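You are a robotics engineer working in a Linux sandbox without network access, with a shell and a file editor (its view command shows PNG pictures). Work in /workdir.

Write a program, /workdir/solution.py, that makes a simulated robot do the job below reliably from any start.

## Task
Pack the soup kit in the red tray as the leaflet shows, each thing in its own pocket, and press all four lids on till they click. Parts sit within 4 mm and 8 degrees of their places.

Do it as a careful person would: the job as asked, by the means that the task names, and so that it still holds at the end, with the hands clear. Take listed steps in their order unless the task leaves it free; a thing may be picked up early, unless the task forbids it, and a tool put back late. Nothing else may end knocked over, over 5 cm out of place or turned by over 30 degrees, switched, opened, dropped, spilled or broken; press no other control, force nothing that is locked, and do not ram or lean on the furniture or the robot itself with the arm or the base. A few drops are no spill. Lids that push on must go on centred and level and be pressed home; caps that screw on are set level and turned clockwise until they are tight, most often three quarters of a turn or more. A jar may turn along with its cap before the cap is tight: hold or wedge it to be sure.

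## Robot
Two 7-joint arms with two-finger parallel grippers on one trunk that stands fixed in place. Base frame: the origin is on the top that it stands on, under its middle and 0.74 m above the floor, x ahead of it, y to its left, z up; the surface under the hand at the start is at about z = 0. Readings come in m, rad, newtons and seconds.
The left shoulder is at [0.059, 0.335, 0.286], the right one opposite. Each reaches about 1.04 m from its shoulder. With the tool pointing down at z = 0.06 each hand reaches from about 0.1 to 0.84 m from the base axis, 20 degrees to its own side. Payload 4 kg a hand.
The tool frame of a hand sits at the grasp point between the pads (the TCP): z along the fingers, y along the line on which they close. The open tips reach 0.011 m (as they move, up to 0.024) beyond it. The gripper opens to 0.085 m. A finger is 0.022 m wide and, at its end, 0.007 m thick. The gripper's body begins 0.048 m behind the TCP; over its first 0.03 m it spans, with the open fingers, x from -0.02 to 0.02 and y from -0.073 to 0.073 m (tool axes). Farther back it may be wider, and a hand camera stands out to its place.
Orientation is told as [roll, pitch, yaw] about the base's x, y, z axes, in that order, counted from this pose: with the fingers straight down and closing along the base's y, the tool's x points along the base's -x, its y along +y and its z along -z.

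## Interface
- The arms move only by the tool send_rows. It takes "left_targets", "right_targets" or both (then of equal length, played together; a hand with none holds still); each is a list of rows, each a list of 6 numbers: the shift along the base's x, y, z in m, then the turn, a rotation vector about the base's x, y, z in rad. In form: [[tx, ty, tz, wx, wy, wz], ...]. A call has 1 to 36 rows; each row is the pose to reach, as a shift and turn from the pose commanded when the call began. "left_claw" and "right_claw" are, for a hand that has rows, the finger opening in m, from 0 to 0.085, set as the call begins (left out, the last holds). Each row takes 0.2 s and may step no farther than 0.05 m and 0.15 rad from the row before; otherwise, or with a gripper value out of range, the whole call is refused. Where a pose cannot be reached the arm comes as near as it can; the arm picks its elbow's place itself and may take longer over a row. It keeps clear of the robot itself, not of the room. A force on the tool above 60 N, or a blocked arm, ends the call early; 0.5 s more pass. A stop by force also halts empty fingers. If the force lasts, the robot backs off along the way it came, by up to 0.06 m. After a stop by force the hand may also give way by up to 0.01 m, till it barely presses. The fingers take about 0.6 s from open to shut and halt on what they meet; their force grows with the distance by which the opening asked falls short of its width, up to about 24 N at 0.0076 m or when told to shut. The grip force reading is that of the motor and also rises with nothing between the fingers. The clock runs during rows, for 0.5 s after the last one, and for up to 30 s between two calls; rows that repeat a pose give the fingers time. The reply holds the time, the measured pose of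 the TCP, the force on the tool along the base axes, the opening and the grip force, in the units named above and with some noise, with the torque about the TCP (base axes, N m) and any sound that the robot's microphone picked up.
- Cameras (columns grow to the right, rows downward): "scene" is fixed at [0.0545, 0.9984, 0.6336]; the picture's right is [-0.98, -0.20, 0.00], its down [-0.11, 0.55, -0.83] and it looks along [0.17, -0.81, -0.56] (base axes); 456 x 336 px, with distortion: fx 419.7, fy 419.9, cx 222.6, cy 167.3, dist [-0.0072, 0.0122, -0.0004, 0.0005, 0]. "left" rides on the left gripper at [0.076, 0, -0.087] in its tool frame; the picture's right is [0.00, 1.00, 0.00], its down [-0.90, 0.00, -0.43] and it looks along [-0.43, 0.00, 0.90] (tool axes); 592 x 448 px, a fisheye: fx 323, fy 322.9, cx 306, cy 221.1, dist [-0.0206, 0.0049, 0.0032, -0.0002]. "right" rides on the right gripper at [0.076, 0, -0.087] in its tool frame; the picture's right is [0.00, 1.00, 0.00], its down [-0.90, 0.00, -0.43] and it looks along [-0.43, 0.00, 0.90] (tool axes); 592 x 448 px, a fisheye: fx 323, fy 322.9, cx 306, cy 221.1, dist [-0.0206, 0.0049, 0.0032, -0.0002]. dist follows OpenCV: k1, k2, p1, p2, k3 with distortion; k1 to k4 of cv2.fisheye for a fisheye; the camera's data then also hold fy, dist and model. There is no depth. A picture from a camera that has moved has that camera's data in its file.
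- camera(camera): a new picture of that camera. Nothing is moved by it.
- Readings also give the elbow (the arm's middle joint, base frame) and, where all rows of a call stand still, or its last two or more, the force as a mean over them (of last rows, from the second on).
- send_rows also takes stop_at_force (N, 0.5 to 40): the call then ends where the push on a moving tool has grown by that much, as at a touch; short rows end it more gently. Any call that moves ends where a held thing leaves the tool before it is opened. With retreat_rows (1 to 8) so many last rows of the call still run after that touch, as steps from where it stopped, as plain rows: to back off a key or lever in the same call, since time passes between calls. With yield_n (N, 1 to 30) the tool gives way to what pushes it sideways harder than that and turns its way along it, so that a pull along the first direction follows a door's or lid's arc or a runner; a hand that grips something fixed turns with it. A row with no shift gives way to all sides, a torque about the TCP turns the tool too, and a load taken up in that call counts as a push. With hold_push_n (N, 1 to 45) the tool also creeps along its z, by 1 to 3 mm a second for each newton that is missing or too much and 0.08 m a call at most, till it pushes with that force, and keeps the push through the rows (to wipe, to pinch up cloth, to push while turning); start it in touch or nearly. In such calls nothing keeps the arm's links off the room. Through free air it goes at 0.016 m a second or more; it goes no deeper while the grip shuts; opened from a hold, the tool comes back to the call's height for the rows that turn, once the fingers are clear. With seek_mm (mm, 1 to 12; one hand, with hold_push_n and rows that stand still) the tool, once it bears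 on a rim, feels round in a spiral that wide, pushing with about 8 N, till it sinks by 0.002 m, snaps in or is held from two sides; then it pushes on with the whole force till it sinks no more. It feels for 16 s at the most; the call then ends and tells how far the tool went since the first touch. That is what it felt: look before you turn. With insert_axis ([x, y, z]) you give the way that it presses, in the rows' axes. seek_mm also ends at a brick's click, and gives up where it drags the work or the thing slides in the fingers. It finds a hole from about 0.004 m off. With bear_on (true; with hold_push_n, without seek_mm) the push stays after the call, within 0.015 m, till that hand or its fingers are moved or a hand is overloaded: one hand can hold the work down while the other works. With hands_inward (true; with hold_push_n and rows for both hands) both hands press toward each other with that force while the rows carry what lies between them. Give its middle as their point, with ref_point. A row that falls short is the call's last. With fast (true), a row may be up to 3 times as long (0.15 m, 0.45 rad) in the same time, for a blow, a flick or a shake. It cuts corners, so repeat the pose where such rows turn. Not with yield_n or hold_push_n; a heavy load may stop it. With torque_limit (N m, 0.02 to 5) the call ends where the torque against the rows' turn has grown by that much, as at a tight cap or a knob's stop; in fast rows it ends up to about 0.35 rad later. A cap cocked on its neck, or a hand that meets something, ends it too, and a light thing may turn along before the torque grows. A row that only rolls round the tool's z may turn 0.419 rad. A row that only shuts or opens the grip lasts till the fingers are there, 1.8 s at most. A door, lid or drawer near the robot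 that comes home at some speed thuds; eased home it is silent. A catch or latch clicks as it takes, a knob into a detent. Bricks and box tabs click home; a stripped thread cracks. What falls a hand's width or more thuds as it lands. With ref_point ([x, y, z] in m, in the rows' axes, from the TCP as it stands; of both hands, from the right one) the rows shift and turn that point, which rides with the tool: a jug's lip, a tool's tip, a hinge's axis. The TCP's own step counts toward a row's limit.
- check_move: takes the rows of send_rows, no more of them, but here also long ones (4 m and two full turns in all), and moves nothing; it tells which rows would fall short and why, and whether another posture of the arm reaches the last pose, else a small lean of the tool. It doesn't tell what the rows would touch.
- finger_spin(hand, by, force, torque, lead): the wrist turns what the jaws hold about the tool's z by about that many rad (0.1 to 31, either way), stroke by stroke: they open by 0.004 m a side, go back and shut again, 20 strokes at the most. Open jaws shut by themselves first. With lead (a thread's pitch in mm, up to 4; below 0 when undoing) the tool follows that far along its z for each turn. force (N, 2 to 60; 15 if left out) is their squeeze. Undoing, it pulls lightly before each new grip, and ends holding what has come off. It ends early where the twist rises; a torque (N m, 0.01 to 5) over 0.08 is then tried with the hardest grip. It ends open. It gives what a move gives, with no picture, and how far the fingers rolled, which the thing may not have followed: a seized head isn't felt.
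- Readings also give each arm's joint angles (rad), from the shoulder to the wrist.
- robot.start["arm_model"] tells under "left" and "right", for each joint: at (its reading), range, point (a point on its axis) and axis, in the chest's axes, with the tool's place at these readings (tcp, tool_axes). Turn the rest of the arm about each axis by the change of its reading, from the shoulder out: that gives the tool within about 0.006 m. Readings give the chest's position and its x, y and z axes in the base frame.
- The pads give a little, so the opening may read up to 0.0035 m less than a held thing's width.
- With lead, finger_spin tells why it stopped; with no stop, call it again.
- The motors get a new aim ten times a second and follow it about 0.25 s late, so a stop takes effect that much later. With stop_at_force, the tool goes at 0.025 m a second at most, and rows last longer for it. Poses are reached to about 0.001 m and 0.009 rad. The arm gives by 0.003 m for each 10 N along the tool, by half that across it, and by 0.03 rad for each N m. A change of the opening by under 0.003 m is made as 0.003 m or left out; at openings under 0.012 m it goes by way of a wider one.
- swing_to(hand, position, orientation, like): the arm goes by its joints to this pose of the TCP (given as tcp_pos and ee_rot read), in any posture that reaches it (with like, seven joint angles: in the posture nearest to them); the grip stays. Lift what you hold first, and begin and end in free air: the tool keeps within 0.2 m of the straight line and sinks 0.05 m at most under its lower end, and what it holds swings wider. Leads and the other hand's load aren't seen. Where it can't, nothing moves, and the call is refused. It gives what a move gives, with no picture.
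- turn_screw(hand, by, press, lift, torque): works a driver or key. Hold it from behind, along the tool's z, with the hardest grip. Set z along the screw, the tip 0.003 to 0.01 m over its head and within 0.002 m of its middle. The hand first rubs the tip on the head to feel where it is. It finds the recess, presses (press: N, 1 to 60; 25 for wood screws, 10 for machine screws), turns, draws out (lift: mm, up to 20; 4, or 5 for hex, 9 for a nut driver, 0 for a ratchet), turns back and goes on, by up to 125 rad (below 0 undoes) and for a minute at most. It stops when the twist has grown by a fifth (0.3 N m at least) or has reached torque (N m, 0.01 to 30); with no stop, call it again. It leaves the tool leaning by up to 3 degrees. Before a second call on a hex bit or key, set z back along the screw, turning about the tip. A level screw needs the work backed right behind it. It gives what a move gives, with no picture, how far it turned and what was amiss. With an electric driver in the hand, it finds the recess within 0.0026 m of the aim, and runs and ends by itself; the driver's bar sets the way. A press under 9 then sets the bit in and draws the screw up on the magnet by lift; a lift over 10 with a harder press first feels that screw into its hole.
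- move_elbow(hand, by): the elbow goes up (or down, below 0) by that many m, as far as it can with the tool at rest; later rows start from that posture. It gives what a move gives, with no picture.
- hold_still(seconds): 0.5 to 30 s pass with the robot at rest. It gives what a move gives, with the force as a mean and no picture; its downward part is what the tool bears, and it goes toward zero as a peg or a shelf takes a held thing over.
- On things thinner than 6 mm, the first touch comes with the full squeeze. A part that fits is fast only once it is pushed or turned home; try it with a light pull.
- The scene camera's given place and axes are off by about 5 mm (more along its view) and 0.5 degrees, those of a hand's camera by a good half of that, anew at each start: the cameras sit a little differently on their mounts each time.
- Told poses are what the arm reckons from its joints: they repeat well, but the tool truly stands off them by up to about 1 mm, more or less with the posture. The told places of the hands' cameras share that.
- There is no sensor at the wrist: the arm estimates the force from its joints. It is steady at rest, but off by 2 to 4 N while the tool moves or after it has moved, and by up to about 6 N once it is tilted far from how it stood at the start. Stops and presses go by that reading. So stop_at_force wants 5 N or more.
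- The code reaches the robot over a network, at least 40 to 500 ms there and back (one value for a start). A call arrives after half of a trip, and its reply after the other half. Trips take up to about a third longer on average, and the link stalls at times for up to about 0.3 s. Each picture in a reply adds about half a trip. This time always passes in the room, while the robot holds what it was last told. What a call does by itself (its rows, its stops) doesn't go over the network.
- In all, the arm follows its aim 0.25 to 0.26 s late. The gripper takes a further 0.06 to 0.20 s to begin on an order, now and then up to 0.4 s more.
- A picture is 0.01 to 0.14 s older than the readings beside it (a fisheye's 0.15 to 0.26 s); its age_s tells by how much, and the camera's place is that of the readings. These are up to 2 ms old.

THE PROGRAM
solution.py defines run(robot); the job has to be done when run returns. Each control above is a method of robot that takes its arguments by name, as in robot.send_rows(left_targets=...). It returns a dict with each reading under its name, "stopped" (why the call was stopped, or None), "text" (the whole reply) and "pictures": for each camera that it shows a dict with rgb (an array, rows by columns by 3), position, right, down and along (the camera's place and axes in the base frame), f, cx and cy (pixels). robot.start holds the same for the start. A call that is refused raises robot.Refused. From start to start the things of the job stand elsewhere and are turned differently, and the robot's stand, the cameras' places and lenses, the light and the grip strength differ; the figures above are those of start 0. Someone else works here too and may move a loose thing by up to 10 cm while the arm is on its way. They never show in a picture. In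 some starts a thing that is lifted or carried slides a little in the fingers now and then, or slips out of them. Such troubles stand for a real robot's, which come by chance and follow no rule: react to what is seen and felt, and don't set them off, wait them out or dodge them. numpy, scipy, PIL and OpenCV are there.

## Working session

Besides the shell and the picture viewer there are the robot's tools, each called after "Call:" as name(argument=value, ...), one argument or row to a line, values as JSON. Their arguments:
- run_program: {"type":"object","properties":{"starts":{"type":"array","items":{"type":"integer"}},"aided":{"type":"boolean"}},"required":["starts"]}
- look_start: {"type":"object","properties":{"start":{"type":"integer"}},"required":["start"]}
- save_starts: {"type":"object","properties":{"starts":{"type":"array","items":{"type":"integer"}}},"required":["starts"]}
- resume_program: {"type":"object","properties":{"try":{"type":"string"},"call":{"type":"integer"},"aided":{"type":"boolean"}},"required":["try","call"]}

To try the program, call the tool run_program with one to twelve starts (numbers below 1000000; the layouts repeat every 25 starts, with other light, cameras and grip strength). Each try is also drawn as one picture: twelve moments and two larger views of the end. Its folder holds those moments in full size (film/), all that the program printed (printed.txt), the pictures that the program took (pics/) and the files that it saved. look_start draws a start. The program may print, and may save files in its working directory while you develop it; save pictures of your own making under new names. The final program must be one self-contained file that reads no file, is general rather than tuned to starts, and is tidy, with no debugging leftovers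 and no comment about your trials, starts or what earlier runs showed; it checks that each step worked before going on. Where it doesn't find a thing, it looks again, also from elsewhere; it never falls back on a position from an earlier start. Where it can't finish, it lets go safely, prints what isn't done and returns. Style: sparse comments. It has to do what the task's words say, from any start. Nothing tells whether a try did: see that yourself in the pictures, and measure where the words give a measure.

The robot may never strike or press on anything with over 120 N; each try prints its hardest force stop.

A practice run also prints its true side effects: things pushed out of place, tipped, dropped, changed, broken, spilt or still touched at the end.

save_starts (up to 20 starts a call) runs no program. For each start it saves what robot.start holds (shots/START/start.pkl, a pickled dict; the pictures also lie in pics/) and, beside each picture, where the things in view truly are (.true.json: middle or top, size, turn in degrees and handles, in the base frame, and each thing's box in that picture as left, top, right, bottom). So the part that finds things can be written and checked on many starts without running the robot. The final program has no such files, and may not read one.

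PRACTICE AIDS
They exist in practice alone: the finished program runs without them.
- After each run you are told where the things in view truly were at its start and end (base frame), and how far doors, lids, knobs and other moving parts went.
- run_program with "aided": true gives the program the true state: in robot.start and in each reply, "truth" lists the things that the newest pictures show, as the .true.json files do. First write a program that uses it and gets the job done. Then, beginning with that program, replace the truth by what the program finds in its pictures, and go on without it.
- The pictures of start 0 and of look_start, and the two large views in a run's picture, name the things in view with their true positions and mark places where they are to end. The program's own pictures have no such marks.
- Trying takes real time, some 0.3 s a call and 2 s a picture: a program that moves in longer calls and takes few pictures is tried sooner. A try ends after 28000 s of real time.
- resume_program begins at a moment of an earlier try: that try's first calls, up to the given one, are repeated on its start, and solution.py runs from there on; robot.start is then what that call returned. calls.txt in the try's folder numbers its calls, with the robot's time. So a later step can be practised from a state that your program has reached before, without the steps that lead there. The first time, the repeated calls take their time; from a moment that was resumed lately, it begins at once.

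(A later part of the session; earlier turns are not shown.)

```bash
cd /workdir; cat src/d_world*
```

```text
# ---------------------------------------------------------------- the table

POCKETS = [(WHITE_POT, 48, 74), (YELLOW_POT, 48, 16), (BLUE_POT, 48, -42),
           (POT_LID, 48, 74), (POT_LID, 48, 16), (POT_LID, 48, -42),
           (WHITE_BALL, -60, 84), (WHITE_BALL, -60, 42), (WHITE_BALL, -60, 0),
           (BLACK_BALL, -18, 84), (BLACK_BALL, -18, 42), (BLACK_BALL, -18, 0),
           (TOFU, -58, -84), (TOFU, -58, -42), (DUMPLING, -12, -84), (DUMPLING, -12, -42),
           (LIME, 31, -86), (EGG, 65, -86), (HANDLE, 0, 0)]
SEAT_HEIGHT = {POT_LID: 0.024, HANDLE: 0.052}
COVER_HALF = np.array([0.112, 0.087, 0.0055])
POSTS = [(0.06, 0.33), (0.06, -0.33), (0.0, 0.0)]
BACK_WALL = 0.70


def block(points, centre, axes, half, rounded=False):
    """Signed distance to a box, or to a cylinder round the box's z."""
    q = abs((points - centre) @ axes) - half
    if rounded:
        q = np.stack([np.hypot(q[..., 0] + half[0], q[..., 1] + half[1]) - half[0], q[..., 2]], -1)
    return length(np.maximum(q, 0)) + np.minimum(q.max(-1), 0)


def distance_to(thing, points):
    if thing.kind.form == "ball":
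        return length(points - thing.pos) - thing.kind.half[0]
    return block(points, thing.pos, thing.axes, thing.kind.half, thing.kind.form == "round")


def depth_in(xy, middle, yaw, half):
    """How far points lie inside a rectangle."""
    return (half - abs((xy[..., :2] - middle) @ yawed(yaw)[:2, :2])).min(-1)


def find_mat(views):
    """Middle, heading and half size of the green mat."""
    rgb, seen = AREA.mosaic(views, MAT_TOP)
    _, red, yellow = np.moveaxis(tones(rgb), -1, 0)
    green = AREA.at(MAT_TOP)[opened(closed(seen & (red < -0.12) & (yellow > -0.2), 3), 19) > 0][::7]
    if len(green) < 500:
        raise Trouble("the mat is not in sight")
    frames = yawed(np.radians(np.arange(-90, 90, 0.5)))
    low, high = np.percentile(green @ frames, [0.2, 99.8], axis=1)
    k = abs((high - low) / 2 - MAT.half).sum(1).argmin()
    mat = fit(Thing(MAT, frames[k] @ (low[k] + high[k]) / 2, frames[k]), views[::2], (3, 3, 0, 0, 0, 0.5))
    return mat.pos[:2], heading(mat.axes), MAT.half[:2]


class World:
    """What is known of the table: mat, tray, leaflet, cloth, the loose things and the packed ones."""

    def __init__(self, views, tray, packed):
        self.loose, self.strays, self.packed = [], [], packed
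        self.set_tray(tray)
        self.mat = find_mat(views)
        self.leaflet = self.find_leaflet(views)

        rgb, seen = AREA.mosaic(views, 0.03)
        points = AREA.at(0.0)
        heap = seen & (tones(rgb)[..., 1] > 0.3) & (self.in_tray(points) < -0.03) & (self.to_leaflet(points) > 0.03)
        heap = opened(closed(heap, 5), 25) | closed(heap, 5) & cv2.dilate(opened(heap, 25), np.ones((21, 21)))
        self.cloth = (distance_transform_edt(1 - heap) - distance_transform_edt(heap)).astype(np.float32) * AREA.step

    def set_tray(self, pose):
        self.tray = pose
        self.seats = [Thing(kind, placed(np.array([x / 1000, y / 1000, FLOOR + SEAT_HEIGHT.get(kind, kind.half[2])]), pose),
                            yawed(pose[2] + PI / 2)) for kind, x, y in POCKETS]

    def find_leaflet(self, views):
        middle, yaw, half = self.mat
        lean = pitched(-PI / 3)
        x, y, turned = (a.ravel() for a in np.meshgrid(np.arange(0, 0.035, 0.003), np.arange(-0.1, 0.1, 0.002),
                                                       yaw + np.array([-0.04, -0.02, 0, 0.02, 0.04])))
        axes = yawed(turned) @ lean
        pos = placed(np.c_[half[0] + x, y, 0 * x], [*middle, yaw]) + axes[:, :, 0] * LEAFLET.half[0] + UP * 0.003
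        best = np.concatenate([edge_match(LEAFLET, pos[k:k + 300], axes[k:k + 300], views[::2]) for k in range(0, len(pos), 300)]).argmax()
        return Thing(LEAFLET, pos[best], axes[best])

    def to_leaflet(self, points):
        depth = 0.08
        sheet = self.leaflet
        return block(points, sheet.pos - depth * sheet.axes[:, 2], sheet.axes, LEAFLET.half + [0, 0.002, depth])

    def to_fixtures(self, points):
        cloth = map_coordinates(self.cloth, np.moveaxis(points[..., :2] - AREA.lo, -1, 0) / AREA.step, order=1, mode="nearest")
        z = points[..., 2]
        posts = [length(points[..., :2] - xy) - 0.05 for xy in POSTS]
        return np.min([self.to_leaflet(points), np.maximum(cloth + 0.25 * (z - 0.03), z - 0.13), BACK_WALL - points[..., 0], *posts], 0)

    def in_tray(self, points):
        return depth_in(points, self.tray[:2], self.tray[2], TRAY_HALF)

    def ground(self, points, margin=0.0, floor=FLOOR):
        z = np.where(self.in_tray(points) > 0, floor, MAT_TOP * (depth_in(points, *self.mat) > -margin))
        for handle in self.of(HANDLE):
            on_top = depth_in(points, handle.pos[:2], heading(handle.axes), COVER_HALF[:2]) > -margin
            z = np.where(on_top, handle.pos[2] - HANDLE.half[2], z)
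        return z

    def rest(self, kind, pos, axes):
        """Heights at which things at these places and turns lie on the ground."""
        if kind.form == "ball":
            return self.ground(pos, 0.005) + kind.half[2]
        if kind is HANDLE:
            return MAT_TOP + 2 * COVER_HALF[2] + kind.half[2]
        points = kind.points @ np.swapaxes(axes, -1, -2)
        return (self.ground(pos[..., None, :] + points, -0.001) - points[..., 2]).max(-1)

    def of(self, kind):
        return [thing for thing in self.loose if thing.kind is kind]

    def covered(self):
        return any(self.in_tray(handle.pos) > -0.085 and handle.pos[2] > 0.04 for handle in self.of(HANDLE))

    def things(self):
        return self.loose + self.strays + [self.seats[index] for index in self.packed]

    def height_of(self, points):
        return np.min(points[:, 2] - self.ground(points, 0.003, POCKET_TOP))

    def room_round(self, points, without=None):
        """Least distance of points from the tray's walls and from the things."""
        low = points[points[:, 2] < 0.085]
        if not len(low):
            return 0.03
        middle = low[low[:, 2].argmin()]
        depth = self.in_tray(low)
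        wall = np.maximum(depth - WALL if self.in_tray(middle) > 0 else -depth, low[:, 2] - RIM)
        near = [thing for thing in self.things() if thing is not without and length(thing.pos - middle) < 0.14]
        return min([wall.min()] + [distance_to(thing, low).min() for thing in near])

    def free_spots(self, near):
        """A few clear places on the mat, the handiest first."""
        points = AREA.at(MAT_TOP + 0.01)[::5, ::5].reshape(-1, 3)
        gaps = [depth_in(points, *self.mat) + 0.01, -self.in_tray(points), self.to_fixtures(points) - 0.04]
        gaps += [distance_to(thing, points) for thing in self.loose if thing is not near]
        gaps += [0.01 - depth_in(points, handle.pos[:2], heading(handle.axes), COVER_HALF[:2]) for handle in self.of(HANDLE)]
        reach = np.array([length(points[:, :2] - SHOULDER[:2] * [1, side]) for side in (1, -1)])
        cost = (length(points - near.pos) + length(points[:, :2] - self.tray[:2]) + abs(points[:, 0] - 0.36)
                - 25 * np.minimum(np.min(gaps, 0), 0.05) + (abs(reach - 0.48).min(0) > 0.19))
        spots = []
        for _ in range(3):
            spots.append(points[cost.argmin()])
            cost[length(points - spots[-1]) < 0.05] = np.inf
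        return spots

    def best_views(self, views, pos, count=4):
        """The nearest and steepest views with a clear sight of a place."""
        def worth(view):
            sight = np.linspace(pos, view.pos, 24)[3:]
            in_view = view.colours(pos + ring(8) * 0.024)[1].mean() - 0.7
            return in_view * unit(view.pos - pos)[2] ** 2 / length(view.pos - pos) * (self.to_fixtures(sight).min() > 0.01)

        return [view for view in sorted(views, key=worth, reverse=True)[:count] if worth(view) > 0]

    def spots(self, views, grid, height, shapes):
        """Places where the views show one of the level outlines at this height, the clearest first."""
        points = grid.at(cv2.blur(self.ground(grid.at(0.0)), (7, 7)) + height)
        total, weight = 0j, 0.1
        for view in views:
            rgb, free = view.colours(points)
            dx, dy = np.gradient(tones(rgb), axis=(0, 1))
            doubled = dot(dx + 1j * dy, dx + 1j * dy)
            w = cv2.erode(free.astype(np.float32), None) * steepness(view, points)
            total, weight = total + w * doubled / (abs(doubled) + 0.02 ** 2), weight + w
        scores = []
        for kind, yaw in shapes:
            patch = Grid((-0.04, -0.04), (0.041, 0.041), grid.step).at(0.0)
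            distance = block(patch, 0, yawed(yaw), kind.half + UP, kind.form != "box")
            dx, dy = np.gradient(distance)
            kernel = np.exp(-(distance / 0.002) ** 2 + 2j * np.arctan2(dy, dx))
            scores.append(sum(cv2.filter2D(part(total / weight), -1, part(kernel) / abs(kernel).sum())
                              for part in (np.real, np.imag)))
        score = np.max(scores, 0)
        peaks = (score == maximum_filter(score, 15)) & (score > 0.36) & (self.to_fixtures(points) > 0.005)
        order = np.argsort(-score[peaks])
        return points[peaks][order], np.argmax(scores, 0)[peaks][order]

    def find_handle(self, views, grid):
        shapes = [(HANDLE, yaw) for yaw in np.arange(-8, 8) * PI / 16]
        guesses = [self.judge(Thing(HANDLE, spot, yawed(shapes[k][1])), self.best_views(views, spot), (3, 3, 0, 0, 0, 4))
                   for spot, k in zip(*self.spots(views, grid, 0.03, shapes))
                   if self.in_tray(spot) < -0.04 and self.best_views(views, spot)]
        return [handle for handle in sorted(guesses, key=by_score)[-1:] if handle.score > 0.3]

    def judge(self, thing, views, spread, resting=True, doubt=0.0):
        thing = fit(thing, views, spread, rest=resting and self.rest)
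        thing.score -= 0.6 * colour_miss(thing, views) + doubt
        return thing

    def identify(self, kind, spot, views, thorough=True):
        """The best pose of this kind of thing near a spot: flat, leaning on an edge, or on its side."""
        def posed(axes):
            return Thing(kind, np.r_[spot[:2], self.rest(kind, spot, axes)], axes)

        topples = thorough and bool(kind.rest)
        rough = [colour_miss(posed(axes), views, np.min) for axes in [np.eye(3), pitched(PI)][:1 + topples]]
        if min(rough) > 0.5:
            return Thing(kind, spot, np.eye(3), -1)
        spin = 12 * (kind.form == "box")
        starts = yawed(np.arange(4) * PI / 8) if spin else [np.eye(3)]
        best = max((self.judge(posed(axes), views, (3, 3, 0, 0, 0, spin)) for axes in starts), key=by_score)
        if self.in_tray(spot) > 0:
            lean = 10 * (kind.form != "ball")
            raised = [replace(posed(axes), pos=best.pos + 0.007 * UP) for axes in starts]
            best = max([best] + [self.judge(thing, views, (3, 3, 5, lean, lean, spin), False, 0.03) for thing in raised], key=by_score)
            best.score -= 0.3 * (kind is POT_LID)  # an empty pocket looks much like a clear lid
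        if kind.form == "ball":
            return best
        rim = ring(24) * (length(kind.corners[0, :2]) + 0.004)
        heights = self.ground(best.pos + rim)
        others = []
        if np.ptp(heights) > 0.005:
            lean = turn(0.4 * unit(np.cross((heights - heights.mean()) @ rim, UP)))
            others += [self.judge(posed(lean @ axes), views, (3, 3, 2.5, 7, 7, spin)) for axes in starts]
            others.append(self.judge(best, views, (2, 2, 6, 0, 0, 0)))
        if topples and best.score < 0.5:
            others += [self.judge(posed(yawed(a) @ pitched(kind.lying)), views, (3, 3, 0, 0, 0, 15)) for a in np.arange(8) * PI / 4]
            others.append(self.judge(posed(pitched(PI) @ best.axes), views, (3, 3, 0, 0, 0, spin)))
        return max([best] + [replace(thing, score=thing.score - 0.02 - 0.08 * (thing.tilt > 3)) for thing in others], key=by_score)

    def detect(self, views, grid, kinds):
        """The things that the views show in the grid, at most as many as are listed in kinds."""
        spots = []
        for spot in np.vstack([self.spots(views, grid, height, [(kind, 0) for kind in pair])[0]
                               for height, pair in ((0.024, (DUMPLING, BLUE_POT)), (0.011, (LIME, POT_LID)))]):
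            if all(length(spot[:2] - other[:2]) > 0.006 for other, _ in spots):
                spots.append((spot, self.best_views(views, spot)))
        found, kinds = [], list(kinds)

        def free(pos):
            return all(distance_to(thing, pos) > 0.007 for thing in found + self.things())

        # A filling can pass for a white ball and any round thing for a lid, so these come last.
        first = [kind for kind in dict.fromkeys(kinds) if kind not in (WHITE_BALL, POT_LID)]
        for group, thorough in ((first, False), (first, True), ([WHITE_BALL], True), ([POT_LID], True)):
            guesses = [self.identify(kind, spot, near, thorough) for spot, near in spots if near and free(spot)
                       for kind in group if kind in kinds]
            for thing in sorted(guesses, key=by_score, reverse=True):
                if thing.kind in kinds and thing.score > (0.25 if thorough else 0.48) and free(thing.pos):
                    kinds.remove(thing.kind)
                    found.append(thing)
        return found

    def note_strays(self, view, pos):
        """Looks round a place for things that someone has put there since the survey."""
        self.strays = []
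        kinds = [thing.kind for thing in self.loose if thing.kind not in SEAT_HEIGHT]
        found = self.detect([view], Grid(pos[:2] - 0.08, pos[:2] + 0.08, 0.002), kinds)
        self.strays = [thing for thing in found if thing.score > 0.4 and self.in_tray(thing.pos) < -0.005]


def by_score(thing):
    return thing.score
```

```bash
cd /workdir; cat src/e_plan*; 
```

```text
# ---------------------------------------------------------------- planning

CARRY = 0.062
SPINS = np.arange(24) * PI / 12


@dataclass(eq=False)
class Grasp:
    """How a thing is held: its middle in the tool frame, and the tool's axes in its own frame."""
    hand: Hand
    kind: Kind
    offset: np.ndarray
    axes: np.ndarray

    def tool(self, pos, frame):
        axes = frame @ self.axes
        return pos - axes @ self.offset, axes

    def points(self):
        """Corners of the held thing in the tool frame."""
        if self.kind is HANDLE:
            return self.offset + (box_points(-COVER_HALF, COVER_HALF, 0.06) - 0.016 * UP) @ self.axes
        return self.offset + self.kind.corners @ self.axes


def angle_between(a, b):
    return np.arccos(np.clip((np.einsum("...ij,...ij", a, b) - 1) / 2, -1, 1))


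def slant(axes):
    return np.arccos(np.clip(-axes[..., 2, 2], -1, 1))


def held_width(kind):
    return kind.width - 0.0025 * kind.soft


def spread(kind, tight):
    return kind.width + (0.012 if not tight or kind is HANDLE else 0.004 if kind.form == "round" and not kind.soft else 0.003)


def alike(thing):
    """All the frames of a thing that can't be told from its own."""
    kind = thing.kind
    if kind.form != "box":
        return yawed(np.arctan2(thing.axes[1, 2], thing.axes[0, 2]) * (thing.tilt > 0.01)) @ pitched(thing.tilt) @ yawed(SPINS)
    frames = thing.axes @ yawed(SPINS[::12 if kind is HANDLE else 6])
    return np.vstack([frames, frames @ pitched(PI)]) if kind is TOFU else frames


def pose_cost(world, hand, pos, axes, finger_points, without=None):
    """Zero for an easy pose, more as the joints or the room get tight, infinite if it can't be taken."""
    tips = pos + finger_points @ axes.T
    if world.height_of(tips) < 0.001:
        return np.inf
    slack = hand.slack(pos, axes)
    gap = world.room_round(tips, without)
    inside = world.in_tray(tips[tips[:, 2].argmin()]) > 0
    if slack < 0.04 or gap < (0.0003 if inside else -0.003):
        return np.inf
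    body = pos + BODY @ axes.T
    room = min(world.height_of(body), world.room_round(body), world.to_fixtures(np.vstack([tips[::3], body])).min())
    if room < 0.004:
        return np.inf
    wanted = 0.003 if inside else 0.006
    return 6 * max(0.2 - slack, 0) + 800 * max(wanted - gap, 0) + 1500 * max(0.001 - gap, 0) + 150 * max(0.025 - room, 0)


def cheapest(options, rate, bound=np.inf):
    """The (cost, option) with the least sum of its own first entry and its rating, or (inf, None)."""
    best = np.inf, None
    for option in sorted(options, key=lambda option: option[0]):
        if option[0] >= min(best[0], bound):
            break
        cost = option[0] + rate(*option[1:])
        if cost < min(best[0], bound):
            best = cost, option[1:]
    return best


def seat_options(world, index):
    """(cost, middle, frame) of the ways to hold a thing as it is let go in its pocket."""
    seat = world.seats[index]
    kind = seat.kind
    if kind.form == "ball":
        inward = unit(np.sign(np.r_[world.tray[:2] - seat.pos[:2], 0]))
        # Where the fingers find no room beside it, a ball is let go just over its pocket.
        return [(600 * shift + 200 * rise, seat.pos + shift * inward + rise * UP, frame)
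                for rise in (0, 0.026) for shift in (0, 0.001, 0.002) for frame in yawed(SPINS)]
    frames = [frame for frame in alike(seat) if frame[2, 2] > 0]
    options = [(0, seat.pos, frame) for frame in frames]
    if kind is TOFU:  # rolled away from a wall, the outer finger clears it
        for roll in (0.24, -0.24, 0.32, -0.32):
            for frame in frames @ turn([roll, 0, 0]):
                rise = kind.half[0] * np.sin(abs(roll))
                options.append((4 * abs(roll), seat.pos + kind.half[2] * (frame[:, 2] - UP) + rise * UP, frame))
    return options


def spare_options(world, thing):
    """Ways to set a thing down on the mat: upright, or else on its side if that is as far as one grasp can turn it."""
    kind = thing.kind
    tilts = [0, kind.lying, -kind.lying] if thing.tilt > 1.2 else [0]
    return [(0.5 * rank + 12 * abs(tilt), np.r_[spot[:2], MAT_TOP - np.min(kind.corners @ frame[2])], frame)
            for rank, spot in enumerate(world.free_spots(thing)) for tilt in tilts for frame in yawed(SPINS) @ pitched(tilt)]


def plan_put(world, grasp, options, like, without=None, bound=np.inf):
    """(cost, (TCP, axes)) of the best way to let go, lifted as far as the fingertips need."""
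    kind = grasp.kind
    points = fingers(held_width(kind), spread(kind, True))
    lowest = 0.0 if kind in SEAT_HEIGHT else 0.001
    poses = []
    for cost, middle, frame in options:
        pos, axes = grasp.tool(middle, frame)
        floor = POCKET_TOP if world.in_tray(middle) > 0 else MAT_TOP
        lift = max(lowest, floor + 0.0012 - pos[2] - np.min(points @ axes[2]))
        if lift < 0.006:
            cost += 200 * (lift - lowest) + 3 * slant(axes) ** 2 + 0.25 * angle_between(axes, like)
            poses.append((cost, pos + lift * UP, axes))
    return cheapest(poses, lambda pos, axes: pose_cost(world, grasp.hand, pos, axes, points, without), bound)


def plan_transfer(world, hands, thing, options, pitches, failed):
    """(cost, grasp, TCP and axes for the pick) of the best way to take a thing to one of the options."""
    kind, frames = thing.kind, alike(thing)
    points = fingers(held_width(kind), spread(kind, world.in_tray(thing.pos) > 0))
    styles = [(2 * rank + 0.7 * k + 0.04 * side ** 2 * (1 + 2 * kind.soft) + 0.001 * abs(pitch), hand, depth, side, pitch)
              for rank, hand in zip((0, 0.25), hands) for k, depth in enumerate(kind.depths)
              for side in (0, 3, -3, 6, -6) for pitch in pitches]
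    best = np.inf, None, None
    for prior, hand, depth, side, pitch in sorted(styles, key=lambda style: style[0]):
        offset = np.array([side / 1000, 0, tip_reach(held_width(kind)) - depth / 1000])
        grasp = Grasp(hand, kind, offset, tool_axes(0, np.radians(pitch)))
        places, turns = grasp.tool(thing.pos, frames)
        costs = prior + 5 * slant(turns) ** 2 + 3 * abs(turns[:, 2, 1]) + 0.25 * angle_between(turns, hand.axes)
        costs += sum(1.5 * (angle_between(turns, axes) < 0.4) for who, axes in failed if who is hand)
        picks = [pick for pick in zip(costs, places, turns) if slant(pick[2]) < 0.96]
        cost, pick = cheapest(picks, lambda pos, axes: pose_cost(world, hand, pos, axes, points, thing), best[0])
        if pick:
            cost += plan_put(world, grasp, options, pick[1], thing, best[0] - cost)[0]
            if cost < best[0]:
                best = cost, grasp, pick
    return best


def plan_look(world, hand, target, toward, like, load):
    """A pose whose camera sees the target from near the given direction, with the tool turned like the given one."""
    points = np.vstack([fingers(float(hand.opening)), load])
    yaws = yawed(heading(like @ DOWN_TOOL) + SPINS)
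    options = []
    for pitch in (0,) if len(load) else (0, 0.3, -0.3, 0.6, -0.6):
        for axes in yaws @ tool_axes(0, pitch):
            bottom = np.min(np.vstack([points, BODY]) @ axes[2]) - CAMERA_AT @ axes[2]
            for off in (0, 0.2, 0.42):
                back = axes @ [np.sin(off), 0, -np.cos(off)]
                for more in (0, 0.05):
                    distance = max(0.17, (CARRY - bottom - target[2]) / back[2]) + more
                    cost = 6 * length(back - toward) + abs(pitch) + 0.8 * angle_between(axes, like) + 20 * more
                    options.append((cost, target + distance * back - axes @ CAMERA_AT, axes))
    pose = cheapest(options, lambda pos, axes: pose_cost(world, hand, pos, axes, points))[1]
    if pose is None:
        raise Trouble("no place to look from")
    return pose


def plan_route(world, hand, pos, axes, load):
    """Poses that lead up, across and down: straight, or turning in the free lane down the table's middle."""
    points = np.vstack([fingers(float(hand.opening))[::4], load])

    def ways_out(pos, axes):
        top = np.r_[pos[:2], max(pos[2], CARRY - np.min(np.vstack([points, BODY]) @ axes[2]))]
        lane = np.r_[np.clip(pos[0], 0.33, 0.40), top[1:]]
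        home = np.r_[lane[0], hand.side * max(hand.side * pos[1], -0.18), top[2]]
        return [[(p, axes) for p in way] for way in ([top], [top, lane], [top, home])]

    def rate(route):
        legs = [hand.way(a, b, 0.04, 0.3) for a, b in zip(route, route[1:])]
        costs = [min(pose_cost(world, hand, *pose, points), 50) for leg in legs for pose in zip(*leg)]
        return max(costs[:-1], default=0)

    routes = [out + back[::-1] for out in ways_out(hand.pos, hand.axes) for back in ways_out(pos, axes)]
    options = [(0.1 * len(route) + 2 * length(np.diff([p for p, _ in route], axis=0)).sum(), route) for route in routes]
    return cheapest(options, rate)[1][0] + [(pos, axes)]
```

```bash
cd /workdir; cat src/f_job*; 
```

```text
# ---------------------------------------------------------------- the job

# Camera place, quarter turns and pitch of the pictures that cover the table.
SURVEY = {"right": [((0.40, -0.20), 3), ((0.24, -0.12), 3), ((0.24, 0.14), 3), ((0.36, 0.22), 1), ((0.22, 0.06), 1),
                    ((0.25, -0.18), 1), ((0.32, -0.36), 1)],
          "left": [((0.36, 0.28), 3), ((0.33, 0.50), 3), ((0.46, 0.50), 1), ((0.33, 0.42), 1)]}
PARKED = {"left": (np.array([0.33, 0.54, 0.30]), tool_axes(-PI / 2, 0.1)), "right": (np.array([0.40, -0.40, 0.30]), tool_axes(PI))}
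NOTHING = np.zeros((0, 3))
LIMIT = 12


class Packer:
    def __init__(self, robot):
        self.robot = robot
        self.left, self.right = Hand(robot, "left"), Hand(robot, "right")
        self.hand = self.left
        self.world, self.held, self.packed = None, None, set()
        self.taken, self.failed = None, []

    # moving

    def hands(self):
        return [self.hand, self.left if self.hand is self.right else self.right]

    def load(self):
        return self.held.points() if self.held else NOTHING

    def travel(self, pos, axes, hand=None):
        hand = hand or self.hand
        for stop in plan_route(self.world, hand, pos, axes, self.load() if hand is self.hand else NOTHING):
            if length(stop[0] - hand.pos) > 0.002 or angle_between(stop[1], hand.axes) > 0.02:
                hand.move(*stop, step=0.02 if self.held else 0.035)
                hand.raise_elbow()
        if length(pos - hand.pos) > 0.003:
            hand.move(pos, axes)
        if length(pos - hand.pos) > 0.006:
            raise Trouble("the arm falls short of its aim")

    def use(self, hand):
        if hand is not self.hand:
            self.travel(*PARKED[self.hand.name])
            self.hand = hand

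    def above(self, pos, axes, along=UP):
        """The pose drawn back till hand and load clear the tray's rim."""
        points = np.vstack([fingers(float(self.hand.opening)), self.load()])
        return pos + along * max(CARRY - pos[2] - np.min(points @ axes[2]), 0.025) / along[2]

    # looking

    def look_at(self, target, toward=UP, like=None):
        like = self.hand.axes if like is None else like
        self.travel(*plan_look(self.world, self.hand, target, toward, like, self.load()))
        return self.hand.look()

    def overview(self, hand, shift):
        views = []
        for xy, quarters in SURVEY[hand.name]:
            axes = tool_axes(-quarters * PI / 2, 0.25)
            hand.swing(np.r_[xy, 0.32] + shift - axes @ CAMERA_AT, axes)
            views.append(hand.look())
        return views

    def calibrate(self, hand, tray):
        """Finds how the camera sits on the hand from pictures of the tray all round."""
        views = []
        for k in range(4):
            axes = tool_axes(-PI / 2 * (k + (hand is self.left)))
            for back, side, z in ((0.06, 0.0, 0.19), (0.12, 0.08 * (-1) ** k, 0.30)):
                pos = np.r_[min(tray[0], 0.39), tray[1], z] + axes @ ([back, side, 0] - CAMERA_AT)
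                hand.swing(pos, axes)
                views.append(hand.look())
        if not hand.mount.any() and fit_tray(views, tray, calibrate=True) is None:
            raise Trouble("the tray was lost from sight")
        return views

    def survey(self, shift):
        """Looks over the whole table with both hands and finds everything afresh."""
        if self.world:
            self.travel(*PARKED[self.hand.name])
        for hand in (self.left, self.right):
            hand.grip(0.085)
        self.left.swing(*PARKED["left"])
        views, tray = [self.left.look()], None
        for hand in (self.right, self.left):
            self.hand = hand
            if hand is self.right:
                views += self.overview(hand, shift)
                tray = find_tray(views)
                if tray is None and self.world:
                    tray = self.world.tray
                if tray is None:
                    raise Trouble("the tray is not in sight")
            if hand is self.right or not hand.mount.any():
                views += self.calibrate(hand, tray)
            if hand is self.left:
                views += self.overview(hand, shift)
            else:
                hand.swing(*PARKED[hand.name])
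        for view in views:
            view.mount(view.hand.mount)
        tray = fit_tray(views[1:], tray)
        if tray is None:
            raise Trouble("the tray is not in sight")
        world = World(views, tray, self.packed)
        world.loose = world.find_handle(views, AREA)
        world.loose += world.detect(views, AREA, [POCKETS[index][0] for index in self.missing()[:-1]])
        self.world = world

    def missing(self):
        return [index for index in range(len(POCKETS)) if index not in self.packed]

    def track_tray(self, views):
        tray = fit_tray(views, self.world.tray)
        if tray is None:
            raise Trouble("the tray has moved")
        self.world.set_tray(tray)

    def locate(self, thing, like):
        """Measures a loose thing from straight above, and from the sides if it may not lie flat."""
        world = self.world
        views = [self.look_at(thing.pos, like=like)]
        if thing.kind is HANDLE:
            found = world.judge(thing, views, (3, 3, 0, 0, 0, 3))
        else:
            uneven = thing.tilt > 0.1 or np.ptp(world.ground(thing.pos + ring(12) * 0.028)) > 0.005
            if uneven and thing.kind.form != "ball" or world.in_tray(thing.pos) > 0:
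                out = thing.axes[:, 2]
                sides = ring(4 if thing.tilt > 0.8 else 2) @ yawed(np.arctan2(out[1], out[0])).T
                views += [self.look_at(thing.pos, unit(UP + 0.75 * side)) for side in sides]
            found = world.identify(thing.kind, thing.pos, views)
        if found.score < (0.15 if thing.kind.patches else 0.28):
            raise Trouble(f"the {thing.kind.name} is not where it was")
        thing.pos, thing.axes, thing.score = found.pos, found.axes, found.score
        world.note_strays(views[0], thing.pos)

    def inspect(self, index):
        world = self.world
        inward = unit(np.r_[world.tray[:2] - world.seats[index].pos[:2], 0])
        views = [self.look_at(world.seats[index].pos, toward) for toward in (UP, unit(UP + 0.45 * inward))]
        self.track_tray(views)
        self.check_pocket(index, views, 0.003)

    def inspect_all(self):
        """Checks all the food once more before the tray is shut."""
        world, views = self.world, []
        indices = sorted(self.packed)[6:]
        for pos in (world.seats[index].pos for index in indices):
            if all(unit(view.pos - pos)[2] < 0.93 for view in world.best_views(views, pos)):
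                views.append(self.look_at(pos))
        self.track_tray(views)
        for index in indices:
            self.check_pocket(index, world.best_views(views, world.seats[index].pos, 3), 0.004)

    def check_pocket(self, index, views, tolerance):
        """Counts the pocket as packed, or a thing that sits badly in it as loose again."""
        world, seat = self.world, self.world.seats[index]
        kind = seat.kind
        lean, spin = 5 * (kind.form != "ball"), 3 * (kind is TOFU)
        flat = fit(seat, views, (2, 2, 0, 0, 0, spin))
        free = fit(flat, views, (1.5, 1.5, 3, lean, lean, spin))
        off = length(flat.pos - seat.pos)
        self.packed.discard(index)
        if free.score - 0.6 * colour_miss(free, views) < 0.3:
            raise Trouble(f"the {kind.name} is not in its pocket")
        if free.score > flat.score + 0.1:
            world.loose.append(free)
        elif off > 0.005 or off > tolerance and plan_transfer(world, self.hands(), flat, seat_options(world, index), [0], [])[1]:
            world.loose.append(flat)
        else:
            self.packed.add(index)
        return flat

    def check_hold(self, view):
        hand, grasp = self.hand, self.held
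        expected = Thing(grasp.kind, hand.pos + hand.axes @ grasp.offset, hand.axes @ grasp.axes.T)
        seen = fit(expected, [view], (0, 0, 3, 0, 0, 0))
        if seen.score < 0.28:
            raise Trouble(f"the {grasp.kind.name} is not where it was in the fingers")
        if length(seen.pos - expected.pos) > 0.0042:
            grasp.offset = (seen.pos - hand.pos) @ hand.axes
            raise Trouble(f"the {grasp.kind.name} has slid in the fingers")

    # handling

    def plan(self, thing, index, hands):
        """A grasp that takes the thing to its pocket, or else one that stands it upright on the mat first."""
        world, kind = self.world, thing.kind
        if thing.tilt < 0.1 and not (kind is POT_LID and world.in_tray(thing.pos) > 0):
            cost, grasp, pick = plan_transfer(world, hands, thing, seat_options(world, index), [0], self.failed)
            if grasp and pose_cost(world, grasp.hand, *pick, fingers(kind.width), thing) < 3:
                return grasp, pick, True
        pitches = [0, 12, -12, 24, -24, 34, -34, 45, -45] + [56, -56, 90, -90, 112, -112, 135, -135] * bool(kind.rest)
        cost, grasp, pick = plan_transfer(world, hands, thing, spare_options(world, thing), pitches, self.failed)
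        if grasp is None:
            raise Trouble(f"the {kind.name} is out of reach")
        return grasp, pick, False

    def close_on(self, kind):
        """Lids are gripped hard, to be pressed on; food is held as lightly as will do."""
        hand = self.hand
        if kind in SEAT_HEIGHT:
            hand.grip(0.0)
        elif kind.form == "round" and not kind.soft:
            hand.grip(kind.width - 0.006)
        else:
            hand.grip(kind.width + (0.0005 if kind.soft else 0.002))
            if hand.opening > kind.width + 0.004:
                raise Trouble(f"the {kind.name} lies askew in the fingers")
            hand.clasp(0.45 if kind.soft else 1.5, kind.width - 0.006)
        if not -0.006 < hand.opening - kind.width < 0.004 or hand.pinch < 0.3:
            raise Trouble(f"the {kind.name} was missed")

    def pick(self, thing, grasp, pos, axes):
        world, hand, kind = self.world, self.hand, thing.kind
        back = unit(UP - axes[2, 1] * axes[:, 1])
        hand.grip(spread(kind, world.in_tray(thing.pos) > 0))
        hover = self.above(pos, axes, back)
        self.travel(hover, axes)
        hand.settle(hover, axes)
        view = hand.look()
        seen = fit(thing, [view], (2, 2, 0, 0, 0, 0))
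        if seen.score < 0.15 or length(seen.pos - thing.pos) > 0.005:
            raise Trouble(f"the {kind.name} has moved")
        world.note_strays(view, thing.pos)
        tips = pos + fingers(float(hand.opening)) @ axes.T
        if any(distance_to(stray, tips).min() < 0 for stray in world.strays) or not hand.lower(pos, axes):
            raise Trouble(f"something is in the way at the {kind.name}")
        hand.settle(pos, axes, 0.001)
        short = grasp.offset[2] - tip_reach(kind.width) + kind.depths[0] / 1000
        if kind is POT_LID and short > 0.003 and not hand.lower(pos - short * UP, axes, 0.001):
            hand.move(hand.pos + 0.001 * UP, axes)  # among the pockets the fingers get no deeper
        self.close_on(kind)
        world.loose.remove(thing)
        self.held = replace(grasp, offset=(thing.pos - hand.pos) @ hand.axes * [1, 0, 1])
        hand.move(self.above(pos, axes), axes, step=0.008)

    def bring(self, options):
        """Carries the held thing over the best of the options and returns the pose for letting go."""
        pose = plan_put(self.world, self.held, options, self.hand.axes)[1]
        if pose is None:
            raise Trouble(f"there is no room to set the {self.held.kind.name} down")
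        hover = self.above(*pose)
        self.travel(hover, pose[1])
        self.hand.settle(hover, pose[1])
        return pose

    def let_go(self):
        hand, kind = self.hand, self.held.kind
        self.held = None
        hand.grip(spread(kind, True))
        hand.move(self.above(hand.pos, hand.axes, unit(UP - hand.axes[2, 1] * hand.axes[:, 1])), step=0.005)

    def set_aside(self, thing):
        hand, grasp = self.hand, self.held
        options = [(0, thing.pos, thing.axes @ spin) for spin in yawed(SPINS[::12])] if thing.kind is HANDLE else spare_options(self.world, thing)
        pos, axes = self.bring(options)
        hand.lower(pos, axes)
        self.world.loose.append(Thing(thing.kind, pos + axes @ grasp.offset, axes @ grasp.axes.T))
        self.let_go()

    def aim(self, index):
        """Measures the held thing's place again, with the hand turned as it will be there."""
        world = self.world
        pose = plan_put(world, self.held, seat_options(world, index), self.hand.axes)[1]
        if pose is None:
            raise Trouble(f"there is no room for the {self.held.kind.name}")
        seat = world.seats[index]
        target = seat.pos if seat.kind is POT_LID else np.r_[(seat.pos[:2] + world.tray[:2]) / 2, 0.03]
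        view = self.look_at(target, like=pose[1])
        self.check_hold(view)
        if seat.kind is POT_LID:
            pot = fit(world.seats[index - 3], [view], (2.5, 2.5, 0, 0, 0, 0))
            if pot.score < 0.3:
                raise Trouble("the pot has moved")
            world.set_tray(world.tray + (pot.pos - seat.pos) * [1, 1, 0])
        else:
            self.track_tray([view])
        return seat_options(world, index)

    def turn_over(self):
        """Passes a pot lid to the other hand, which takes it from the far side."""
        giver, taker = self.hands()
        ready = {hand: (np.array([0.40, 0.30 * hand.side, 0.28]), tool_axes(yaw))
                 for hand, yaw in ((giver, -giver.side * PI / 2), (taker, PI))}
        level = {hand: turn([-hand.side * PI / 2, 0, 0]) @ axes for hand, (_, axes) in ready.items()}
        taker.grip(spread(POT_LID, False))
        for hand in ready:
            self.travel(*ready[hand], hand)
        giver.glide(ready[giver][0] * [1, 0, 1], level[giver])
        middle = giver.pos + giver.axes @ self.held.offset
        grasp = Grasp(taker, POT_LID, UP * self.held.offset[2], DOWN_TOOL)
        for back in (0.1, 0.02, 0, 0):
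            taker.glide(middle - level[taker] @ (grasp.offset + back * UP), level[taker])
        taker.grip(0.0)
        giver.grip(spread(POT_LID, False))
        self.hand, self.held = taker, grasp
        giver.glide(giver.pos - 0.1 * giver.axes[:, 2], giver.axes)
        for hand in ready:
            hand.glide(*ready[hand])
        self.travel(*PARKED[giver.name], giver)

    def put_in(self, index):
        hand = self.hand
        pos, axes = self.bring(self.aim(index))
        entry = pos + 0.010 * UP
        if hand.lower(entry, axes):
            hand.settle(entry, axes)
        hand.lower(pos, axes, 0.0015)
        if hand.pos[2] - pos[2] > 0.005:
            raise Trouble(f"the {self.held.kind.name} does not go into its pocket")
        self.let_go()
        self.inspect(index)

    def press_on(self, index):
        """Feels for the place where the lid sinks over the rim, and presses there till it clicks."""
        hand = self.hand
        hand.clicked, touches = False, []
        reach = 0.0022 if self.held.kind is HANDLE else 0.0014
        for way in np.vstack([ring(3), 1.5 * ring(3)]) * reach:  # feeling about can push the tray along, so aim afresh
            pos, axes = self.bring(self.aim(index))
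            hand.lower(pos + UP * (max(touches, default=0.003) + 0.007), axes)
            for at in pos + np.outer([0, 1, -1], axes @ way):
                entry = at + UP * (max(touches, default=0.003) + 0.007)
                hand.move(hand.pos * [1, 1, 0] + UP * entry[2], axes)
                hand.settle(entry, axes, 0.0004)
                hand.lower(at + 0.003 * UP, axes, 0.001)
                touches.append(hand.pos[2] - pos[2])
                if touches[-1] < max(0.0048, max(touches) - 0.0025):
                    for push in np.arange(0.003, 0.0085, 0.001):
                        if hand.clicked or hand.force[2] > 28:
                            break
                        hand.move(np.r_[at[:2], hand.pos[2] - push], axes, step=0.002)
                if hand.clicked:
                    self.packed.add(index)
                    return self.let_go()
            hand.move(self.above(pos, axes), axes, step=0.008)
        if self.held.kind is POT_LID and min(touches) > 0.0048:  # it lies on the rim with its top
            self.turn_over()
        raise Trouble(f"the {self.held.kind.name} does not go on")

    def transfer(self, index):
        world, kind = self.world, POCKETS[index][0]
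        if not world.of(kind):
            raise Trouble(f"no {kind.name} is in sight")
        thing = self.taken = min(world.of(kind), key=lambda thing: length(thing.pos[:2] - world.tray[:2]))
        grasp, pick, direct = self.plan(thing, index, self.hands())
        self.use(grasp.hand)
        self.hand.grip(spread(kind, False))
        self.locate(thing, pick[1])
        grasp, pick, direct = self.plan(thing, index, [self.hand])
        self.failed.append((self.hand, pick[1]))
        self.pick(thing, grasp, *pick)
        if not direct:
            self.set_aside(thing)
        elif kind in SEAT_HEIGHT:
            self.press_on(index)
        else:
            self.put_in(index)
        self.failed.clear()

    def recover(self):
        """Sets down what is still held and draws the hand back."""
        hand = self.hand
        if self.held and hand.opening > self.held.kind.width - 0.008:
            try:
                self.set_aside(self.taken)
            except Trouble as trouble:
                print("Trouble:", trouble)
        self.held = None
        if self.world:
            if hand.pos[2] < 0.085:
                hand.grip(min(hand.opening + 0.005, 0.085))
            hand.move(self.above(hand.pos, hand.axes), step=0.008)

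    def work(self):
        known, troubles = False, 0
        for _ in range(80):
            if not self.missing() or troubles > LIMIT:
                break
            try:
                if not known:
                    self.recover()
                    self.survey(0.03 * min(troubles, 1) * ring(5)[2 * troubles % 5] * [0.5, 1, 0])
                    known = True
                if len(self.missing()) == 1 and not self.world.covered():
                    self.inspect_all()
                self.transfer(self.missing()[0])
            except (Trouble, self.robot.Refused) as trouble:
                print("Trouble:", trouble)
                known, troubles = False, troubles + 1
        self.recover()
        if self.world:
            self.travel(*PARKED[self.hand.name])


def run(robot):
    packer = Packer(robot)
    packer.work()
    missing = [POCKETS[index][0].name for index in packer.missing()]
    print("Not done: " + ", ".join(missing) if missing else "The kit is packed and all four lids have clicked.")
```

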